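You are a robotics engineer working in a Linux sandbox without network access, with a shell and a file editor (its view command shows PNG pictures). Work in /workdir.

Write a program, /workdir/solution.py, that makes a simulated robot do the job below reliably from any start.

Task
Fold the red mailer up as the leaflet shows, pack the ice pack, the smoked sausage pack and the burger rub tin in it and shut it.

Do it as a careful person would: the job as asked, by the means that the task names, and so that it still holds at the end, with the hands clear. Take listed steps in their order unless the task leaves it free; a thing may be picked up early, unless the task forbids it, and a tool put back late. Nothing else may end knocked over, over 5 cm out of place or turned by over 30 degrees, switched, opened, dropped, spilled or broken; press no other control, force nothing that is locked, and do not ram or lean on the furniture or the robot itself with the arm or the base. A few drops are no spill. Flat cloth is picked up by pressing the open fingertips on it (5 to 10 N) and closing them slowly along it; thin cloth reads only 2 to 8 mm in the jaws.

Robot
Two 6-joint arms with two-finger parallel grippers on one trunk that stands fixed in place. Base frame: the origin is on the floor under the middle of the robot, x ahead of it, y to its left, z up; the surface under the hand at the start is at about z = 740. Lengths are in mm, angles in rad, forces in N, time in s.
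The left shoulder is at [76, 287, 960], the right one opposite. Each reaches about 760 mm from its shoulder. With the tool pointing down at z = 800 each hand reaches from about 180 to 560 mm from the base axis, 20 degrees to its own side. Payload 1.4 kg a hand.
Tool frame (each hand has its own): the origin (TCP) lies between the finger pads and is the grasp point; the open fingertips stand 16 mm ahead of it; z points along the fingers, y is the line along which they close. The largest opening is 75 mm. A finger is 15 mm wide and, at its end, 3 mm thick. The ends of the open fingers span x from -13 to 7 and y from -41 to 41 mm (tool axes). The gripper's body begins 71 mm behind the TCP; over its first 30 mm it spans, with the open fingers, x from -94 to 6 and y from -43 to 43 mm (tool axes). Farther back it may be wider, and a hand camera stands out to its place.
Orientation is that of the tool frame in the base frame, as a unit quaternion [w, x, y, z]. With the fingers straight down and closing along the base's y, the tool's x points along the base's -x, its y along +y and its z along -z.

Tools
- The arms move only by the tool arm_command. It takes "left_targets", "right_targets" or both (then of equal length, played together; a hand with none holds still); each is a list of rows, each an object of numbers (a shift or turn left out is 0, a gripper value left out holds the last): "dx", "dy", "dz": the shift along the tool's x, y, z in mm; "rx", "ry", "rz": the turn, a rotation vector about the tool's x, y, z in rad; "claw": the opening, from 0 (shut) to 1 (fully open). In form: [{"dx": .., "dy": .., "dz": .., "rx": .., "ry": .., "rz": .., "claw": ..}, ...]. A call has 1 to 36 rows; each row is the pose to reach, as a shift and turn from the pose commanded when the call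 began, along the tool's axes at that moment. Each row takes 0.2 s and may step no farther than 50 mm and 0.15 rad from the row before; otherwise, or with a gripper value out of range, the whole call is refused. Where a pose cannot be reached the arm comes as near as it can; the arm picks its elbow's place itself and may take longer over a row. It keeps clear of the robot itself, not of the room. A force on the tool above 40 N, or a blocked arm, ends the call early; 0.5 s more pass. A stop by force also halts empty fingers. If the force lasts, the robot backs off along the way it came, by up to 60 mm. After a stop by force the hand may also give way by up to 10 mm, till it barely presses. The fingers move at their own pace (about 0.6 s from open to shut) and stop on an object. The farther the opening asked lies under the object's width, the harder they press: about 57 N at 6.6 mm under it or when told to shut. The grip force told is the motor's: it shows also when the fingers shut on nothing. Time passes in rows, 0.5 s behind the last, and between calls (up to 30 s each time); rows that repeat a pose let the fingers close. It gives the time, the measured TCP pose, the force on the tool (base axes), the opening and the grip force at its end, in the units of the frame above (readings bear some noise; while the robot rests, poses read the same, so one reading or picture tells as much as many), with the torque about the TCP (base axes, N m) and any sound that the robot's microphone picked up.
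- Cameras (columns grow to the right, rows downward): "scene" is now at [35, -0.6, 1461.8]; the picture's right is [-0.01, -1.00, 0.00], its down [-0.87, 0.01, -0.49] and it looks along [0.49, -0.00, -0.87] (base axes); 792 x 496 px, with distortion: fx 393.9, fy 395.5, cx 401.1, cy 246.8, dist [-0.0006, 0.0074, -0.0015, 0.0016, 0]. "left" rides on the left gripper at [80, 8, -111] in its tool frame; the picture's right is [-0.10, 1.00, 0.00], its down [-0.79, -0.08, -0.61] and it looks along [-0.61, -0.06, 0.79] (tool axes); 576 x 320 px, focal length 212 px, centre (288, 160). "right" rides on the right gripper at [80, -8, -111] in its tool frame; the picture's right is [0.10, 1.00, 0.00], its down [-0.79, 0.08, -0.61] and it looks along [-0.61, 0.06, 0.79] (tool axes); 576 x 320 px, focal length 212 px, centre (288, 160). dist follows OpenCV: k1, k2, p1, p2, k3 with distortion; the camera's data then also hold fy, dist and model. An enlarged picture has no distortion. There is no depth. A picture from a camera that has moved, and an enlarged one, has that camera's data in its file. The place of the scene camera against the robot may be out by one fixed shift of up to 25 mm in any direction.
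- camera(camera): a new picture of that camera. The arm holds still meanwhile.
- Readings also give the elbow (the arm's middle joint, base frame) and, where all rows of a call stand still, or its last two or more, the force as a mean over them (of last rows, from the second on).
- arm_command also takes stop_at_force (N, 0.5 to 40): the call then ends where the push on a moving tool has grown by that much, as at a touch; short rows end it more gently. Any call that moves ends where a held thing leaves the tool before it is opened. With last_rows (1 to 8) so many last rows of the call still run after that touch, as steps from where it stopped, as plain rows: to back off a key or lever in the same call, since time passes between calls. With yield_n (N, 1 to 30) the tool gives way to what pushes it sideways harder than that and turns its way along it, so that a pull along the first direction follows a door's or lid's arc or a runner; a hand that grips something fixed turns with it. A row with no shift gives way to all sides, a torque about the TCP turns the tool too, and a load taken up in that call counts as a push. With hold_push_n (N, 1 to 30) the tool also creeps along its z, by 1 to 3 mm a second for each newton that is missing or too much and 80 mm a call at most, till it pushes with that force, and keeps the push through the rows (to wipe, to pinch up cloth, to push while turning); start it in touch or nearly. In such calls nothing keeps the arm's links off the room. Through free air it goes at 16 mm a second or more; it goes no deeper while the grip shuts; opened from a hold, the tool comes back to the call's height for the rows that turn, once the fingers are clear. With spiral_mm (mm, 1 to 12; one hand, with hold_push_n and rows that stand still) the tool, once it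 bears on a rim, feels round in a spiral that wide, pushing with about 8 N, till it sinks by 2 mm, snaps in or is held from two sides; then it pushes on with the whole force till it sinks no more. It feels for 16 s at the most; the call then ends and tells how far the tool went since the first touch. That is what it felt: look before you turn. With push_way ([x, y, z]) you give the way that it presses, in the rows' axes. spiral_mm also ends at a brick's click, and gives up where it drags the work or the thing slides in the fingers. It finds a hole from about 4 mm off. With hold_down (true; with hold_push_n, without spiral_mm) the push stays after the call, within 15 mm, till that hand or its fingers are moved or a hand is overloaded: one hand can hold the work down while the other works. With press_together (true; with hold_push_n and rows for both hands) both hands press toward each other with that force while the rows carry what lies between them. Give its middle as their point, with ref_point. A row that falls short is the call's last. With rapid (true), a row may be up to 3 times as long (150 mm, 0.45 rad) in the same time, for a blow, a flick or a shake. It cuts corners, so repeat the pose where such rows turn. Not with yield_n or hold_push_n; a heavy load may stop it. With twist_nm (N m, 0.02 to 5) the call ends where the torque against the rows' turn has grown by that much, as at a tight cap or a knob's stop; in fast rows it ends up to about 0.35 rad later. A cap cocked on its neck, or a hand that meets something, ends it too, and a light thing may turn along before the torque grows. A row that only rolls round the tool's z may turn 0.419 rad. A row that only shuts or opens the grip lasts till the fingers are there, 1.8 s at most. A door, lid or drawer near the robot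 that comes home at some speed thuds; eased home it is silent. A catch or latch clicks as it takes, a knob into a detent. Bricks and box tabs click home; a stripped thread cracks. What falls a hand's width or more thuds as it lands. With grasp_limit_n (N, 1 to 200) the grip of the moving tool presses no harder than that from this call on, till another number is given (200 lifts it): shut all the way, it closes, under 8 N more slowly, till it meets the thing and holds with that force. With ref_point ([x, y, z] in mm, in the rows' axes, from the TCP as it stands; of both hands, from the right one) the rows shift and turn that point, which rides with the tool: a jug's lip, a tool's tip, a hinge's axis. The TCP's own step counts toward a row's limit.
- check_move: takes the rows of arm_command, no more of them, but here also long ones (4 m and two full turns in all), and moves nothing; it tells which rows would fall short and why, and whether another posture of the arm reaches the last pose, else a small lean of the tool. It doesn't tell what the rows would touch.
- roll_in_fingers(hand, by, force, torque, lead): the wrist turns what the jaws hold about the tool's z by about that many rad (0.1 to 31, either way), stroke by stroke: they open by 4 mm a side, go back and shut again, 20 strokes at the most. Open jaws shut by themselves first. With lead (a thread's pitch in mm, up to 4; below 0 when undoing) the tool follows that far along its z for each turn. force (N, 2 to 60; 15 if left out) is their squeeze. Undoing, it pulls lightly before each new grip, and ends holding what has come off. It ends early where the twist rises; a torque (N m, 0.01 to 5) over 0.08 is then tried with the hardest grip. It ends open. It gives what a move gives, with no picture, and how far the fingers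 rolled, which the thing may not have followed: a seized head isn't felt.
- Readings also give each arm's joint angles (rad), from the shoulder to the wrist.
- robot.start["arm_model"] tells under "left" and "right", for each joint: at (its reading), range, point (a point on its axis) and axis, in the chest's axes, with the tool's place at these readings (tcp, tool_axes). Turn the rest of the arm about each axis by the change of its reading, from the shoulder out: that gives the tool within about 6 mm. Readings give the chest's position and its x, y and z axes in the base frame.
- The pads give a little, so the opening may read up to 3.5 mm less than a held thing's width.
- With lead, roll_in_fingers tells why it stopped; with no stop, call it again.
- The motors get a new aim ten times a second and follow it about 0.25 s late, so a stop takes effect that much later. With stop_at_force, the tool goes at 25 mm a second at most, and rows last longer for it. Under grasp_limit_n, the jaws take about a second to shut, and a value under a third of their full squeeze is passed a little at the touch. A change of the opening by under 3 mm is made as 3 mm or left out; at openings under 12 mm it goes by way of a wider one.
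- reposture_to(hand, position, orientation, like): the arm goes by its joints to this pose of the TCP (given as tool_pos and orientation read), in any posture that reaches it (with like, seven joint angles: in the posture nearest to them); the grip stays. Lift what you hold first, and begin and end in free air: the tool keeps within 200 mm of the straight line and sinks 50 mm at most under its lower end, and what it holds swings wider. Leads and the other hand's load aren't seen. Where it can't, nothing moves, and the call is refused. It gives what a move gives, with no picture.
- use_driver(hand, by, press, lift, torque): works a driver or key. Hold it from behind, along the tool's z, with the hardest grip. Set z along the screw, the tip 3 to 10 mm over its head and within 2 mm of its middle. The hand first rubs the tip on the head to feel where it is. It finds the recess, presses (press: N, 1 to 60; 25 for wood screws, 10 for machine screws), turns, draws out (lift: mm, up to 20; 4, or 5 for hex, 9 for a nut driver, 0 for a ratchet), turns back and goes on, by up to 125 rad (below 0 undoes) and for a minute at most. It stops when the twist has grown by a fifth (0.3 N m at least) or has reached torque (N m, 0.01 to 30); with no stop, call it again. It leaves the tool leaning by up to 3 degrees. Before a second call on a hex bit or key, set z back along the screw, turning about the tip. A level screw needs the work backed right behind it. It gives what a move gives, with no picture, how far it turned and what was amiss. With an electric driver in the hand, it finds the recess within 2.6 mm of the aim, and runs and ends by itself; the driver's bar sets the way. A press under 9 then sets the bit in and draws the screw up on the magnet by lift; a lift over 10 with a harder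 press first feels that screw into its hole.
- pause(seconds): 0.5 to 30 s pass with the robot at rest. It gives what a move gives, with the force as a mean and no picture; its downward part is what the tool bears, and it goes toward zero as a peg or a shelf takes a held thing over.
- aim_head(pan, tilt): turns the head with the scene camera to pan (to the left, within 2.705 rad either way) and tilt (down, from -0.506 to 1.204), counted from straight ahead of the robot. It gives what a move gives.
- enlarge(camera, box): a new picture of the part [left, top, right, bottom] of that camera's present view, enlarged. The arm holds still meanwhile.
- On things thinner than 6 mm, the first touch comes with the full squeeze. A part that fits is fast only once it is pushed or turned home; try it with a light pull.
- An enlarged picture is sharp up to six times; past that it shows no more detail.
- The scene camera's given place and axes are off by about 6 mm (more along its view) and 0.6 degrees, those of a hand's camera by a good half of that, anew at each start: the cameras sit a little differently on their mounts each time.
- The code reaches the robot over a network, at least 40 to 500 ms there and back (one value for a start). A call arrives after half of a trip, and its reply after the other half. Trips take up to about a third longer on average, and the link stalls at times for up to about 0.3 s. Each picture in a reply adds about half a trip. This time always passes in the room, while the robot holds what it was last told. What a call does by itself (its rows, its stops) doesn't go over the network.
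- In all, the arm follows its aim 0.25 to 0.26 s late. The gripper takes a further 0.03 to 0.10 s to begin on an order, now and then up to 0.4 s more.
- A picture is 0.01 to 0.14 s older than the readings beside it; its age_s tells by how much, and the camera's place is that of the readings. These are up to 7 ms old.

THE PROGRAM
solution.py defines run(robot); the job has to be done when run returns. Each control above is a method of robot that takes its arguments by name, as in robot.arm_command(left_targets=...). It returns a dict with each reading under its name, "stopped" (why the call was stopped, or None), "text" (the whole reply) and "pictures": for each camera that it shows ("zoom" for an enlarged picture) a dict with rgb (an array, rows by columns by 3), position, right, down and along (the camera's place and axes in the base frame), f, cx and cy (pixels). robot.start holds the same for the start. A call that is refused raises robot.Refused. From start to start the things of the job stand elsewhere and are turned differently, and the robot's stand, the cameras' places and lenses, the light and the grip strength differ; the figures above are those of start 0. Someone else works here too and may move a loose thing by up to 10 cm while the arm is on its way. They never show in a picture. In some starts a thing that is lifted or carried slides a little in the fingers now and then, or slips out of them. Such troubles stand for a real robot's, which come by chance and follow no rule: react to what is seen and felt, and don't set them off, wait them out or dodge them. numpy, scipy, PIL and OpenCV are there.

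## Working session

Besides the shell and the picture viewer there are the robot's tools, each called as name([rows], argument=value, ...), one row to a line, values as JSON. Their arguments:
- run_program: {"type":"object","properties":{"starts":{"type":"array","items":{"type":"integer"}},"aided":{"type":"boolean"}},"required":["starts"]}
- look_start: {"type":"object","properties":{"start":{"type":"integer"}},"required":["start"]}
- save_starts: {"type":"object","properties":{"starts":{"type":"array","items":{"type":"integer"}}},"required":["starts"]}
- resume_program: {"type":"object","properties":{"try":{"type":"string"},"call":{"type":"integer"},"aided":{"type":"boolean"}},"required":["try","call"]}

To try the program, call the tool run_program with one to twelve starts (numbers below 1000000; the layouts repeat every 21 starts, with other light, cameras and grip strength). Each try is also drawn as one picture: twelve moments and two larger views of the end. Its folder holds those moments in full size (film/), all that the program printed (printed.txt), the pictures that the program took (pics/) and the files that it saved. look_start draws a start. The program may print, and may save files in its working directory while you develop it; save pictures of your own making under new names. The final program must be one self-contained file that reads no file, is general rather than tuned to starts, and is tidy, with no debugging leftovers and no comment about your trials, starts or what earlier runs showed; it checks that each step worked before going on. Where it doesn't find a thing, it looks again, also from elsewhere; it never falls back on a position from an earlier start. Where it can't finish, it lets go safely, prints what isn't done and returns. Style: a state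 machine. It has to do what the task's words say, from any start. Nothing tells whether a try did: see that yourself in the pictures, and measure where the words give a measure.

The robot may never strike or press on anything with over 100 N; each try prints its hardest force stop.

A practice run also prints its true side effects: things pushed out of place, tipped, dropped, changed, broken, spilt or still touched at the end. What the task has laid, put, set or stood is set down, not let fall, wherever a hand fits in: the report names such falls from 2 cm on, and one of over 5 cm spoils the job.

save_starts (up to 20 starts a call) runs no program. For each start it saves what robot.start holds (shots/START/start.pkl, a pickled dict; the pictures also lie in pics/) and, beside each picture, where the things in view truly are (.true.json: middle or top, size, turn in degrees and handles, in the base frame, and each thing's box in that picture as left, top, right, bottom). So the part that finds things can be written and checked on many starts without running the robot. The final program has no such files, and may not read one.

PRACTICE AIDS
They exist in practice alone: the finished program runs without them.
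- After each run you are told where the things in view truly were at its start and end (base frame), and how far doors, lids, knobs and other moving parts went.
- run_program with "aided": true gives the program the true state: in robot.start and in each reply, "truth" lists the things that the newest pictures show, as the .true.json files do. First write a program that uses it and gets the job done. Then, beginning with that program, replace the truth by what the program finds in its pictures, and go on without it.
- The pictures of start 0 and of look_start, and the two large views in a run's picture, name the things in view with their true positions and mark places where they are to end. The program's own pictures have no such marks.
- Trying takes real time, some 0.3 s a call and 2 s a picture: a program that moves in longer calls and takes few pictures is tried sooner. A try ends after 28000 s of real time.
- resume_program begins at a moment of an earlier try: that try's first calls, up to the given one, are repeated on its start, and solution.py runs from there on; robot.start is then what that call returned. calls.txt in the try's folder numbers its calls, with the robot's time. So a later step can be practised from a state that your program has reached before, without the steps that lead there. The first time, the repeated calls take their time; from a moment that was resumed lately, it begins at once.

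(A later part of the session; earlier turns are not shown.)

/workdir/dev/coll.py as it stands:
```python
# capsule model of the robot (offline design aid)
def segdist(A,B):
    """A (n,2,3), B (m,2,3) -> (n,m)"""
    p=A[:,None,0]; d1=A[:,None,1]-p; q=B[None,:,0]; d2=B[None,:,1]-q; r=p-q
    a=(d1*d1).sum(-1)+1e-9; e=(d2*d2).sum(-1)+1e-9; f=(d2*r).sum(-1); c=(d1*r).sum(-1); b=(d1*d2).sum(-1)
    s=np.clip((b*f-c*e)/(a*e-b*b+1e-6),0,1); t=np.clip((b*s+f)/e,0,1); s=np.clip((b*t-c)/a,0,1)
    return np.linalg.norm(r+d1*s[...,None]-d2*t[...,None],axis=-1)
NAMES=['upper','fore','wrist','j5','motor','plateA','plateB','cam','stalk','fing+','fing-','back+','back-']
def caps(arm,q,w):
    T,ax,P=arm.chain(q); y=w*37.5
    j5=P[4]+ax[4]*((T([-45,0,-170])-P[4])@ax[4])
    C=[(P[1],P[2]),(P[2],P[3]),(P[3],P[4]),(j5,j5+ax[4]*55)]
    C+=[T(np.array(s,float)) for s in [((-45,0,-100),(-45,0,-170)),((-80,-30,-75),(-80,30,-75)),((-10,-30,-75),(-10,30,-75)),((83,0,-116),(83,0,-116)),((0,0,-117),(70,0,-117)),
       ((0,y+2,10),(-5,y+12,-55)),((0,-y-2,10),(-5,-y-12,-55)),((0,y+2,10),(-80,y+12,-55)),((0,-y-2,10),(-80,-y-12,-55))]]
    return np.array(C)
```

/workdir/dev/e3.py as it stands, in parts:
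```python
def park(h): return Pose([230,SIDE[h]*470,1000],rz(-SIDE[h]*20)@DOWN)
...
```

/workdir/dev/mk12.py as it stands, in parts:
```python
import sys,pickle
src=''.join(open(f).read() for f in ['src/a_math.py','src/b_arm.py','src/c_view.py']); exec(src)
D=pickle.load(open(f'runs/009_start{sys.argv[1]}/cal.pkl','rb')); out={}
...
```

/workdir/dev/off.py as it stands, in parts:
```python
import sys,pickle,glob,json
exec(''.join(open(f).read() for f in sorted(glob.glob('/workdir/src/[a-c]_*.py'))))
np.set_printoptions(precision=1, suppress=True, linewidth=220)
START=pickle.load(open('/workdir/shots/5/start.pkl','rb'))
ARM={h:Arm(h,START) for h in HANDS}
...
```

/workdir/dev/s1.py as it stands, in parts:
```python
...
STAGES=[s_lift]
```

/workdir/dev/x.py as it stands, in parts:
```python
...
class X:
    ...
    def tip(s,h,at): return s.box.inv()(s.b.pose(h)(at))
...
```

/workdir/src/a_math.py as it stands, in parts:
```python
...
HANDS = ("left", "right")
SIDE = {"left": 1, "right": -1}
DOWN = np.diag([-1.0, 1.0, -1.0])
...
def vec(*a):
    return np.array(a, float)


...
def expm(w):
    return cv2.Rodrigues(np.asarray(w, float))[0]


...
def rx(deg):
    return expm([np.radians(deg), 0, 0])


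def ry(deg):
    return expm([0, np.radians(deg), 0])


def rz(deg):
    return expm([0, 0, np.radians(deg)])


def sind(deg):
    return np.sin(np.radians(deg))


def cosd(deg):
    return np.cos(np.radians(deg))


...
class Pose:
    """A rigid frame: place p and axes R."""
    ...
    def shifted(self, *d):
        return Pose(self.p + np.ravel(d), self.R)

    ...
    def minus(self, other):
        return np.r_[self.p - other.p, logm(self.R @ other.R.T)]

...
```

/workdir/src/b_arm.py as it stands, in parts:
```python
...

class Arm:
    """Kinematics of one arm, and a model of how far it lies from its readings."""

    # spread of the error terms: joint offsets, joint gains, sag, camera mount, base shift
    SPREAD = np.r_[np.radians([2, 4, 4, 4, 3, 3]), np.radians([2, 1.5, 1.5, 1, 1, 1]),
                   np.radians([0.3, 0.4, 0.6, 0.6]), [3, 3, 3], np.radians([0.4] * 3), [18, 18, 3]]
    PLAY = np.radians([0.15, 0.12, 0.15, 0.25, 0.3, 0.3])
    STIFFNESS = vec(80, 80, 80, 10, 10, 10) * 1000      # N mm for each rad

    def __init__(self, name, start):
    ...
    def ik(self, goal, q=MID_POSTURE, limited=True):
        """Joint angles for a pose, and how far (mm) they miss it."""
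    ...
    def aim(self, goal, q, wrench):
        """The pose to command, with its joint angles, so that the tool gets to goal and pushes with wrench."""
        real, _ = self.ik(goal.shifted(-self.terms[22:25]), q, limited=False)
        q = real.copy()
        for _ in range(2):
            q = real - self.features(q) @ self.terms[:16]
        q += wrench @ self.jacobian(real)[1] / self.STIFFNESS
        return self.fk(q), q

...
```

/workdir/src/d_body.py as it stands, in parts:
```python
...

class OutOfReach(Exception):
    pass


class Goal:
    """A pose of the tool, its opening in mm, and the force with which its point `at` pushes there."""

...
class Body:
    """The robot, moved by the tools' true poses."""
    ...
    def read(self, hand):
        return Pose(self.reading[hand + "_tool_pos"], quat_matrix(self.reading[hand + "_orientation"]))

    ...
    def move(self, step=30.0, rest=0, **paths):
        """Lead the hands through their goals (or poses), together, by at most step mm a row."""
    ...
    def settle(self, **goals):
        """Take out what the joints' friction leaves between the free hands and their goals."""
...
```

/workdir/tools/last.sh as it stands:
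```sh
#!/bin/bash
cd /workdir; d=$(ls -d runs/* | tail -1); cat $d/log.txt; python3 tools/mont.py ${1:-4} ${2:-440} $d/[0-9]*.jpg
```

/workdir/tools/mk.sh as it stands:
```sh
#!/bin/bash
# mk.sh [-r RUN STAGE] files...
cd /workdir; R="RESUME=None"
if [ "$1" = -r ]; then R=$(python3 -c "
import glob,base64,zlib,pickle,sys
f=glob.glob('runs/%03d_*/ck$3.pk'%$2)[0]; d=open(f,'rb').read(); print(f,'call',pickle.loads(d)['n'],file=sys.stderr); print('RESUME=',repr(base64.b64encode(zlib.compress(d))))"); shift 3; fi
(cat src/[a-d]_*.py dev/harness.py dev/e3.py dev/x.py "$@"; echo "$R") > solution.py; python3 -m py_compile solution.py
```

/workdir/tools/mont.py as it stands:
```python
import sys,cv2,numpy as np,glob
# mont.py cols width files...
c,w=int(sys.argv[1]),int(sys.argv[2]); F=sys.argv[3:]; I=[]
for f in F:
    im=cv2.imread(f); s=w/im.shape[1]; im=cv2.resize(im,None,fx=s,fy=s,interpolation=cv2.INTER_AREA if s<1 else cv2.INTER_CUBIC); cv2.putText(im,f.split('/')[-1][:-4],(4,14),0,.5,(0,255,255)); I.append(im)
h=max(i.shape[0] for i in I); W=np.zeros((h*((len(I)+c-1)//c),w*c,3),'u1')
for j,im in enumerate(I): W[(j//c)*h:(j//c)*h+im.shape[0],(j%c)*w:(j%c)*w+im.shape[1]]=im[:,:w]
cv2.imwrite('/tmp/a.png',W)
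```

```bash
cd /workdir; python3 - <<'E'
s=open('src/b_arm.py').read()
s=s.replace('''        real, _ = self.ik(goal.shifted(-self.terms[22:25]), q, limited=False)
''','''        real, miss = self.ik(goal.shifted(-self.terms[22:25]), q, limited=False)
        if miss > 3:
            raise OutOfReach("the %s arm is too short" % self.name)
''')
s=s.replace('''class Arm:
''','''class OutOfReach(Exception):
    pass


class Arm:
''')
open('src/b_arm.py','w').write(s)
s=open('src/d_body.py').read()
s=s.replace('''class OutOfReach(Exception):
    pass


''','')
open('src/d_body.py','w').write(s)
E
cat > dev/dry.py <<'E'
# offline dry run: python3 dev/dry.py "x y yaw" stagefiles... [-s first last]
import sys,pickle,glob,os
os.chdir('/tmp'); W='/workdir/'
for f in sorted(glob.glob(W+'src/[a-d]_*.py'))+[W+'dev/harness.py',W+'dev/e3.py',W+'dev/x.py',W+'dev/coll.py']: exec(open(f).read())
RAD=np.array([45,45,45,40,30,14,12,15,8,7,8,5,5.])
START=pickle.load(open(W+'shots/5/start.pkl','rb'))
def say(*a): pass
class Dummy:
    n=0;clock=0;T={};start=START
    def __getattr__(s,k): return lambda **a: None
class DryBody(Body):
    def __init__(s):
        Body.__init__(s,Dummy()); s.worst={}; s.rows=0; s.calls=0
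    def pose(s,h): return s.goal[h].pose if hasattr(s,'goal') else Body.pose(s,h)
    def width(s,h): return s.goal[h].width if hasattr(s,'goal') else 75
    def note(s,k,v,info):
        if v<s.worst.get(k,(1e9,))[0]: s.worst[k]=(v,info)
    def send(s,rows,o):
        n=len(next(iter(rows.values()))); s.rows+=n; s.calls+=1
        for i in range(n):
            for h,r in rows.items():
                l=r[i][0].minus(s.command[h]); s.note('step',min(50-np.linalg.norm(l[:3]),(0.15-np.linalg.norm(l[3:]))*333),h[0])
                s.command[h],s.posture[h],s.goal[h]=r[i]
            C={h:caps(s.arm[h],s.posture[h],s.goal[h].width/75) for h in HANDS}
            d=segdist(C['left'],C['right'])-RAD[:,None]-RAD; k=d.argmin(); s.note('arms',d.min(),NAMES[k//13]+'/'+NAMES[k%13])
            for h in rows:
                a,q=s.arm[h],s.posture[h]; lim=a.limits.copy(); lim[2,0]=np.radians(25)
                m=np.degrees(np.minimum(q-lim[:,0],lim[:,1]-q)); s.note('joint',m.min(),h[0]+str(m.argmin()+1))
                P=C[h][2:,0,None]+(C[h][2:,1]-C[h][2:,0])[:,None]*np.linspace(0,1,5)[:,None]
                d=np.hypot(np.maximum(P[...,0]-165,0),np.maximum(np.abs(P[...,2]-833)-36,0)).min(1)-RAD[2:]; s.note('body',d.min(),h[0]+NAMES[2+d.argmin()])
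                G=caps(a,a.ik(s.goal[h].pose,q,False)[0],s.goal[h].width/75); d=G[:9,:,2].min(1)-RAD[:9]-740; s.note('table',d.min(),h[0]+NAMES[d.argmin()])
                y=s.goal[h].width/2+24; d=s.goal[h].pose(np.array([[a_,b_*y,c_] for a_,c_ in((6,-60),(-95,-55),(-55,-35)) for b_ in(1,-1)]))[:,2].min()-740; s.note('table',d,h[0]+'knuckle')
        return True
class DryX(X):
    def __init__(s,box):
        s.r=Dummy(); s.b=DryBody(); s.box=box; s.b.move(45,left=park('left'),right=park('right')); s.b.worst={}; s.dry=True
    def look(s,tag='look'): s.rep(tag)
    def rep(s,tag,*a,**k):
        lim={'arms':10,'body':10,'joint':6,'table':15,'step':0}
        t=' '.join('%s=%d(%s)%s'%(k,v,i,'!!' if v<lim[k] else '') for k,(v,i) in s.b.worst.items() if v<lim[k]+(20 if k!='step' else 0))
        if t: print('  ',tag,t)
        s.b.worst={}
args=sys.argv[1:]; sl=slice(None)
if '-s' in args: i=args.index('-s'); sl=slice(int(args[i+1]),int(args[i+2])); args=args[:i]
for f in args[1:]: exec(open(W+f).read())
for pose in args[0].split(','):
    bx,by,ba=map(float,pose.split()); x=DryX(Pose([bx,by,740],rz(ba))); print('box',pose)
    for st in STAGES[sl]:
        try: st(x); x.rep('end '+st.__name__)
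        except OutOfReach as e: print('  FAIL',st.__name__,e,[l.strip()[-30:] for l in traceback.format_exc().split('\n') if '<string>' in l][1:3]); break
    print('   rows',x.b.rows,'calls',x.b.calls)
E
python3 dev/dry.py "392 21 9,360 0 0,340 0 0,340 -60 0, 340 60 0" dev/s1.py
```

```text
box 392 21 9
   pldown joint=11(l4)
   pltop joint=21(l4) table=27(lknuckle)
   plrel joint=15(l4) table=21(lknuckle)
   pldown joint=3(r3)!!
   plpinch joint=17(r3)
  FAIL s_lift the right arm is too short ['ring>", line 13, in pinch_lift', 'e "<string>", line 60, in move']
   rows 102 calls 11
box 360 0 0
   pldown joint=11(l4) body=26(lfing-)
   pltop joint=21(l4) table=27(lknuckle)
   plrel joint=14(l4) table=21(lknuckle)
   pldown joint=8(l4)
  FAIL s_lift the right arm is too short ['ring>", line 13, in pinch_lift', 'e "<string>", line 60, in move']
   rows 100 calls 11
box 340 0 0
   pldown joint=11(l4) body=7(lfing-)!!
   plpinch body=17(lfing-)
   pltop joint=25(l4) body=17(lfing-) table=27(lknuckle)
   plrel joint=18(l4) body=20(lfing-) table=21(lknuckle)
   pldown joint=8(l4) body=23(lfing-)
   pltop joint=-6(r3)!! table=31(rknuckle)
   plrel joint=-12(r3)!! table=24(rknuckle)
   rows 120 calls 14
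box 340 -60 0
   pldown joint=10(l4) body=8(lfing-)!!
   plpinch body=18(lfing-)
   pltop joint=18(l4) body=17(lfing-) table=27(lknuckle)
   plrel joint=11(l4) body=20(lfing-) table=21(lknuckle)
   pldown joint=8(l4) body=23(lfing-)
   pltop table=31(rknuckle)
   plrel table=24(rknuckle)
   rows 122 calls 14
box  340 60 0
   pldown joint=11(l4) body=7(lfing-)!!
   plpinch body=17(lfing-)
   pltop body=16(lfing-) table=27(lknuckle)
   plrel joint=22(l4) body=20(lfing-) table=21(lknuckle)
   pldown joint=8(l4) body=23(lfing-)
  FAIL s_lift the right arm is too short ['ring>", line 13, in pinch_lift', 'e "<string>", line 60, in move']
   rows 99 calls 11
```

```bash
cd /workdir; cat > dev/s1.py <<'E'

def pinch_lift(x,h,hinge,out,L,R0,top,press=11,grip=6,tag='pl'):
    """hinge: point on the hinge; out: unit vector to the flap's edge; R0: tool axes with y along +-out"""
    b,T=x.b,x.T; hinge,out=vec(*hinge),vec(*out); axis=np.cross(out,[0,0,1]); sy=-np.sign(R0[:,1]@out)
    xc=6 if (R0@[1,0,0])[2]<-.05 else -6 if (R0@[1,0,0])[2]>.05 else 0
    Rot=lambda a: expm(axis*np.radians(a))@R0
    w=75; at=vec(xc,sy*w/2,16); mid=vec(xc,sy*6,16); p=hinge+out*(L+3.5-w)
    b.move(40,**{h:[T(p+[0,0,70],Rot(-2),at,w),T(p+[0,0,12],Rot(-2),at)]})
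    b.settle(**{h:b.goal[h].pose})
    b.move(6,rest=1,**{h:[T(p+[0,0,2.3],Rot(-2),at),T(p+[0,0,2.3],Rot(-2),at,F=(0,0,-press),fat=mid)]}); x.rep(tag+'down',h,at,None)
    b.move(6,rest=3,grasp_limit_n=grip,**{h:T(p+[0,0,2.3],Rot(-2),at,55,F=(0,0,-press),fat=mid)}); x.rep(tag+'pinch',h,at,None)
    w=b.width(h); at=vec(xc,sy*w/2,16); p=x.tip(h,at)
    b.move(10,**{h:[T(p,Rot(0),at,F=(0,0,-press)),T(p,Rot(top),at,F=(0,0,-press))]}); x.rep(tag+'top',h,at)
    b.move(10,rest=1,grasp_limit_n=200,**{h:T(p,Rot(top),at,75,F=(0,0,-2))})
    b.move(20,**{h:[T(p+[0,0,15]+out*6,Rot(top*.7),vec(xc,sy*37.5,16)),T(p+[0,0,90],Rot(top*.3),vec(xc,sy*37.5,16))]}); x.rep(tag+'rel',h,at)
def home(x,*hs):
    x.b.move(45,**{h:[x.b.goal[h].pose.shifted(0,SIDE[h]*40,50),park(h)] for h in hs})
def s_lift(x):
    pinch_lift(x,'left',(-66.5,70,0),(-1,0,0),67.6,rz(-90)@DOWN,38)
    pinch_lift(x,'left',(0,183,0),(0,1,0),65.7,DOWN,38)
    home(x,'left'); x.look()
    pinch_lift(x,'right',(0,-183,0),(0,-1,0),65.7,DOWN,38)
    x.look()
def s_lift2(x):
    pinch_lift(x,'right',(66.5,-113,0),(1,0,0),65.6,rx(8)@rz(90)@DOWN,48,press=13,grip=8)
    home(x,'right'); x.look()
def hold(x,h,p,R,w,F=15):
    at=(6,0,16)
    x.b.move(40,**{h:[x.T(vec(*p)+[0,0,110],R,at,w),x.T(vec(*p)+[0,0,12],R,at)]})
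    x.b.move(8,rest=1,**{h:[x.T(vec(*p)+[0,0,2],R,at),x.T(vec(*p)+[0,0,2],R,at,F=(0,0,-F))]}); x.rep('hold',h,at,None)
def unhold(x,h,up=(0,0,100)):
    g=x.b.goal[h].pose; x.b.move(10,**{h:[g,g.shifted(0,0,8)]}); x.b.move(30,**{h:g.shifted(x.box.R@up)})
def s_back(x):
    b,T=x.b,x.T
    hold(x,'left',(-35,25,0),ry(-35)@DOWN,75)
    at=(6,0,16); R=rx(58)@DOWN; s=112
    P=lambda a,v=-88,f=0: T([66.5+s*cosd(a)+3*sind(a),v,s*sind(a)-5*cosd(a)],R,at,0,(-f*sind(a),0,f*cosd(a)))
    b.move(40,right=[T([170,-210,100],R,at,0),P(13,-200)]); x.rep('pre','right',at)
    b.move(12,right=[P(14,-150),P(28,-88,.7)]); x.rep('under','right',at)
    b.move(15,right=[P(a,f=.8) for a in (40,55,70)]); x.rep('a70','right',at)
    b.move(15,right=[P(a,f=.7) for a in (85,100,110)]); x.rep('a110','right',at,'scene')
    b.move(15,right=[P(90),P(75,-100),P(70,-200)]); x.rep('rel','right',at,'scene')
    unhold(x,'left',(-40,30,90)); home(x,'left','right'); x.look()
def s_front(x):
    b,T=x.b,x.T
    hold(x,'right',(0,-65,0),rx(30)@rz(90)@DOWN,50)
    at=(6,-37.5,16); R=ry(-12)@rx(-30)@rz(-90)@DOWN; v=60
    E=lambda a,f=0,g=0: T([-66.5-(68+g)*cosd(a)-1.4*sind(a)+3,v,max(2.5,68*sind(a)-15)],R,at,75,(f*cosd(a)+(f>0)*sind(a),0,-f*sind(a)+(f>0)*cosd(a)))
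    A=lambda a,f=0: T([-66.5-52*cosd(a)-1.4*sind(a),v,52*sind(a)+1.3],R,at,75,(f*sind(a),0,f*cosd(a)))
    b.move(40,left=[T([-145,v,110],R,at,75),E(13,g=12)]); x.rep('pre','left',at)
    b.move(8,left=[E(15,2),E(30,2),E(45,1.5),E(60,.5)]); x.rep('a60','left',at)
    b.move(8,left=[A(a,1.2) for a in (78,90,102,113)]); x.rep('a113','left',at)
    b.move(15,left=[A(90),A(72),T([-85,v,110],R,at)]); x.rep('rel','left',at)
    unhold(x,'right',(0,-50,90)); home(x,'left','right'); x.look()
STAGES=[s_lift,s_lift2,s_back,s_front]
E
python3 dev/dry.py "392 21 9,380 0 0,400 -60 0" dev/s1.py; tools/mk.sh dev/q5.py dev/s1.py
```

```text
box 392 21 9
   pldown joint=11(l4)
   pltop joint=21(l4) table=27(lknuckle)
   plrel joint=15(l4) table=21(lknuckle)
   pltop table=27(lknuckle)
   plrel joint=25(l4) table=21(lknuckle)
   look joint=8(l4)
   pldown joint=11(r4)
   pltop table=27(rknuckle)
   plrel joint=23(r4) table=21(rknuckle)
   pldown joint=12(r4)
   plpinch joint=24(r3)
   pltop table=23(rknuckle)
   plrel table=16(rknuckle)
   look joint=8(r4)
   hold joint=12(l4) body=3(lcam)!!
  FAIL s_back the right arm is too short ['e "<string>", line 60, in move', 'le "<string>", line 86, in aim']
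   rows 240 calls 29
box 380 0 0
   pldown joint=11(l4)
   pltop joint=17(l4) table=27(lknuckle)
   plrel joint=10(l4) table=21(lknuckle)
   pltop table=27(lknuckle)
   plrel table=21(lknuckle)
   look joint=8(l4)
   pldown joint=12(r4)
   pltop table=27(rknuckle)
   plrel table=21(rknuckle)
   pltop table=23(rknuckle)
   plrel table=16(rknuckle)
   look joint=8(r4)
   hold joint=12(l4) body=-5(lcam)!!
  FAIL s_back the right arm is too short ['e "<string>", line 60, in move', 'le "<string>", line 86, in aim']
   rows 239 calls 29
box 400 -60 0
   pldown joint=10(l4)
   pltop joint=1(l4)!! table=27(lknuckle)
   plrel joint=-5(l4)!! table=21(lknuckle)
   pldown joint=21(l4)
   pltop joint=17(l4) table=27(lknuckle)
   plrel joint=11(l4) table=21(lknuckle)
   look joint=8(l4)
   pldown joint=12(r4)
   pltop table=27(rknuckle)
   plrel table=21(rknuckle)
   pldown joint=25(r4)
   pltop table=23(rknuckle)
   plrel table=16(rknuckle)
   look joint=8(r4)
   hold joint=11(l4) body=16(lcam)
  FAIL s_back the right arm is too short ['e "<string>", line 60, in move', 'le "<string>", line 86, in aim']
   rows 243 calls 29
```

```bash
cd /workdir; python3 - <<'E'
s=open('dev/s1.py').read()
s=s.replace("hold(x,'left',(-35,25,0),ry(-35)@DOWN,75)","hold(x,'left',(-35,35,0),rz(-25)@ry(-32)@DOWN,75)")
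s=s.replace("at=(6,0,16); R=rx(58)@DOWN; s=112","at=(6,0,16); Ra=lambda a: rz(-30*np.clip((85-a)/50,0,1))@rx(58)@DOWN; s=105")
s=s.replace("s*sind(a)-5*cosd(a)],R,at","s*sind(a)-5*cosd(a)],Ra(a),at").replace("T([170,-210,100],R,at,0),P(13,-200)","T([165,-190,100],Ra(0),at,0),P(13,-185)")
open('dev/s1.py','w').write(s)
E
python3 dev/dry.py "392 21 9,380 0 0,400 -60 0" dev/s1.py -s 2 4; tools/mk.sh dev/q5.py dev/s1.py
```

```text
box 392 21 9
   hold joint=11(l4) body=5(lcam)!!
   pre joint=8(r4) table=25(rknuckle)
   under table=26(rknuckle)
   rel joint=14(r3)
  FAIL s_back the right arm is too short ['e "<string>", line 17, in home', 'e "<string>", line 60, in move']
   rows 92 calls 10
box 380 0 0
   hold joint=11(l4) body=6(lcam)!!
   pre joint=8(r4) table=25(rknuckle)
   under table=26(rknuckle)
   look joint=6(r4) body=12(lcam)
   hold joint=10(r4)
   pre joint=10(l4)
   look joint=8(r4)
   rows 194 calls 20
box 400 -60 0
   hold joint=10(l4) body=27(lcam)
   pre joint=8(r4) table=25(rknuckle)
   under table=26(rknuckle)
   rel joint=20(r4)
   look joint=-2(r4)!!
   hold joint=10(r4)
   pre joint=10(l4)
   look joint=8(r4)
   rows 196 calls 20
```

run_program(starts=[5], aided=true)

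```text
start 5: the program ran to its end; ended at 111 s after 79 calls; force stops 0; side effects: none; picture: runs/023_start5/film.png
truly, at the start (base frame, mm): red mailer middle [392.0, 21.0, 741.0], turned -81.0 degrees; ice pack middle [523.0, -243.0, 749.0], turned 84.0 degrees; red mailer inside top [396.0, 22.0, 743.0], turned -81.0 degrees; smoked sausage pack middle [309.0, 390.0, 749.0], turned 0.0 degrees; burger rub tin middle [394.0, -354.0, 749.0], turned -58.0 degrees; red mailer right front ear middle [317.0, -128.0, 741.0], turned to -0.0 degrees (shut 90.0, open 0.0); red mailer right wall top middle [422.0, -156.0, 741.0], turned to 0.0 degrees (shut 90.0, open 0.0); red mailer right inner wall middle [428.0, -192.0, 741.0], turned to 0.0 degrees (shut 90.0, open 0.0); red mailer right outer wall middle [416.0, -119.0, 741.0], turned to 0.0 degrees (shut 90.0, open 0.0); red mailer left front ear middle [272.0, 138.0, 741.0], turned to -0.0 degrees (shut 90.0, open 0.0); red mailer left outer wall middle [369.0, 162.0, 741.0], turned to 0.0 degrees (shut 90.0, open 0.0); red mailer left wall top middle [363.0, 199.0, 741.0], turned to 0.0 degrees (shut 90.0, open 0.0); red mailer right back ear middle [513.0, -96.0, 741.0], turned to 0.0 degrees (shut 90.0, open 0.0); red mailer front wall middle [293.0, 5.0, 741.0], turned to 0.0 degrees (shut 90.0, open 0.0); red mailer left inner wall middle [357.0, 235.0, 741.0], turned to 0.0 degrees (shut 90.0, open 0.0); red mailer left back ear middle [468.0, 171.0, 741.0], turned to 0.0 degrees (shut 90.0, open 0.0)
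truly, at the end (base frame, mm): red mailer middle [391.0, 22.0, 742.0], turned -80.0 degrees; ice pack middle [523.0, -243.0, 749.0], turned 84.0 degrees; red mailer inside top [395.0, 23.0, 743.0], turned -80.0 degrees; smoked sausage pack middle [309.0, 390.0, 749.0], turned 0.0 degrees; burger rub tin middle [394.0, -354.0, 749.0], turned -58.0 degrees; red mailer front wall middle [292.0, 5.0, 743.0], turned to 2.6 degrees (shut 90.0, open 0.0); red mailer left outer wall middle [366.0, 163.0, 742.0], turned to 0.0 degrees (shut 90.0, open 0.0); red mailer left front ear middle [270.0, 138.0, 743.0], turned to -0.0 degrees (shut 90.0, open 0.0); red mailer back wall middle [490.0, 40.0, 742.0], turned to -0.0 degrees (shut 90.0, open 0.0); red mailer left wall top middle [360.0, 200.0, 742.0], turned to -0.1 degrees (shut 90.0, open 0.0); red mailer left back ear middle [465.0, 172.0, 742.0], turned to 0.0 degrees (shut 90.0, open 0.0); red mailer right outer wall middle [415.0, -118.0, 742.0], turned to 0.0 degrees (shut 90.0, open 0.0); red mailer right front ear middle [316.0, -128.0, 743.0], turned to -0.0 degrees (shut 90.0, open 0.0); red mailer left inner wall middle [354.0, 235.0, 748.0], turned to 10.6 degrees (shut 90.0, open 0.0); red mailer right back ear middle [511.0, -94.0, 742.0], turned to -0.0 degrees (shut 90.0, open 0.0); red mailer right wall top middle [421.0, -155.0, 742.0], turned to -0.1 degrees (shut 90.0, open 0.0)
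truly, parts that move: red mailer right front ear turns from 90 (shut) to 0 (open) degrees: -0 at the start, -0 to -0 on the way, -0 at the end; red mailer right wall top turns from 90 (shut) to 0 (open) degrees: 0 at the start, -0.1 to 0 on the way, -0.1 at the end; red mailer right inner wall turns from 90 (shut) to 0 (open) degrees: 0 at the start, 0 to 0.2 on the way, 0.2 at the end; red mailer right outer wall turns from 90 (shut) to 0 (open) degrees: 0 at the start, 0 to 0 on the way, 0 at the end; red mailer left front ear turns from 90 (shut) to 0 (open) degrees: -0 at the start, -0 to -0 on the way, -0 at the end; red mailer left outer wall turns from 90 (shut) to 0 (open) degrees: 0 at the start, 0 to 0 on the way, 0 at the end; red mailer left wall top turns from 90 (shut) to 0 (open) degrees: 0 at the start, -0.1 to 9.6 on the way, -0.1 at the end; red mailer right back ear turns from 90 (shut) to 0 (open) degrees: 0 at the start, 0 to 0 on the way, -0 at the end
```

```bash
cd /workdir; tools/last.sh 5 360
```

```text
11 pldown tip [-65.5  70.8   1.7] goal [-62.6  70.    2.3] F [0.  1.2 9.4] w 75/0 | 
13 plpinch tip [-64.5  70.7   1.7] goal [-62.6  70.    2.3] F [-0.6  1.2  9.6] w 67/6 | 
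16 pltop tip [-63.3  69.4  -1.3] goal [-68.3  70.7   1.6] F [-4.4  4.  11.6] w 56/0 | Fwall=2 box [391.0, 21.0, 742.0] 10 tilt 0
21 plrel tip [-71.6  70.   91.5] goal [-72.   70.7  92.3] F [ 4.6 -3.9 -0.6] w 75/0 | Fwall=2 box [391.0, 21.0, 742.0] 10 tilt 0
25 pldown tip [  0.6 178.1   1.9] goal [  0.  177.2   2.3] F [ 0.2  0.2 11. ] w 74/0 | 
27 plpinch tip [  0.6 177.9   2. ] goal [  0.  177.2   2.3] F [-0.2 -0.8 10.4] w 69/5 | 
30 pltop tip [  0.3 177.7   1.4] goal [  0.6 180.7   1.9] F [-2.1  2.7 11.5] w 66/4 | Fwall=2 LIwall=30 LWtop=9 box [391.0, 21.0, 741.0] 10 tilt 0
35 plrel tip [  2.3 183.1  91.4] goal [  0.6 183.4  92.4] F [ 1.7 -0.7 -0.5] w 75/0 | Fwall=2 LIwall=10 box [391.0, 21.0, 742.0] 10 tilt 0
38 look | LIwall=10 box [391.0, 21.0, 742.0] 10 tilt 0
44 pldown tip [  -0.5 -178.7    0.9] goal [   0.  -177.2    2.3] F [-0.4 -0.6 10. ] w 75/0 | 
46 plpinch tip [  -0.1 -177.1    1.1] goal [   0.  -177.2    2.3] F [-1.7 -0.5  9.8] w 67/5 | 
49 pltop tip [   1.  -178.3   -0.5] goal [  -0.1 -181.1    1. ] F [-4.  -1.6 10.4] w 55/0 | Fwall=2 box [391.0, 21.0, 742.0] 10 tilt 0
54 plrel tip [   0.6 -184.5   88.7] goal [  -0.1 -185.1   91.8] F [ 5.8  1.  -0.4] w 75/0 | Fwall=2 box [391.0, 22.0, 742.0] 10 tilt 0
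55 look | Fwall=2 box [391.0, 22.0, 742.0] 10 tilt 0
== checkpoint 1 call 55 t 78.0
63 pldown tip [  60.3 -112.9    2.4] goal [  60.6 -113.     2.3] F [-2.4 -0.9 12.2] w 75/0 | 
65 plpinch tip [  65.8 -112.3    0.6] goal [  60.6 -113.     2.3] F [-2.1 -1.2 11.2] w 56/0 | 
68 pltop tip [  71.8 -112.2   -0.1] goal [  75.1 -112.3    0.5] F [-1.4 -0.3 16.3] w 56/0 | Fwall=2 box [390.0, 22.0, 742.0] 10 tilt 0
73 plrel tip [  83.4 -112.1   94.9] goal [  84.2 -112.3   92.8] F [-10.5  -2.8  -0.3] w 75/0 | Fwall=2 box [391.0, 22.0, 742.0] 10 tilt 0
76 look | LIwall=10 box [391.0, 22.0, 742.0] 10 tilt 0
== checkpoint 2 call 76 t 106.0
['File "solution.py", line 639, in s_back', 'File "solution.py", line 634, in hold'] <run_path>.OutOfReach: left hand would fall short: row 8, 9 (row 8: the arm would meet the robot's body; short by 3.0 mm and 0.017 rad; no clear posture reaches the last pose from here; it does with the tool turned by [-0.244, 0.052, -0.07] rad about the base axes)
```

```bash
cd /workdir; ls . src dev tools; wc -l src/* dev/*
```

```text
.:
__pycache__
dev
pics
runs
shots
solution.py
src
start0
tools

dev:
base.py
bot0.py
coll.py
dry.py
e1.py
e2.py
e3.py
e4.py
e5.py
e6.py
e7.py
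e8.py
e9.py
flat.py
harness.py
mk12.py
off.py
q0.py
q12.py
q5.py
s1.py
x.py

src:
a_math.py
b_arm.py
c_view.py
d_body.py

tools:
last.sh
mk.sh
mont.py
   87 src/a_math.py
  121 src/b_arm.py
  166 src/c_view.py
  117 src/d_body.py
   38 dev/base.py
   22 dev/bot0.py
   15 dev/coll.py
   51 dev/dry.py
   45 dev/e1.py
   21 dev/e2.py
   29 dev/e3.py
    4 dev/e4.py
   35 dev/e5.py
   21 dev/e6.py
   17 dev/e7.py
   21 dev/e8.py
   29 dev/e9.py
   42 dev/flat.py
   27 dev/harness.py
   21 dev/mk12.py
    6 dev/off.py
   16 dev/q0.py
   16 dev/q12.py
   16 dev/q5.py
   55 dev/s1.py
   41 dev/x.py
 1079 total
```

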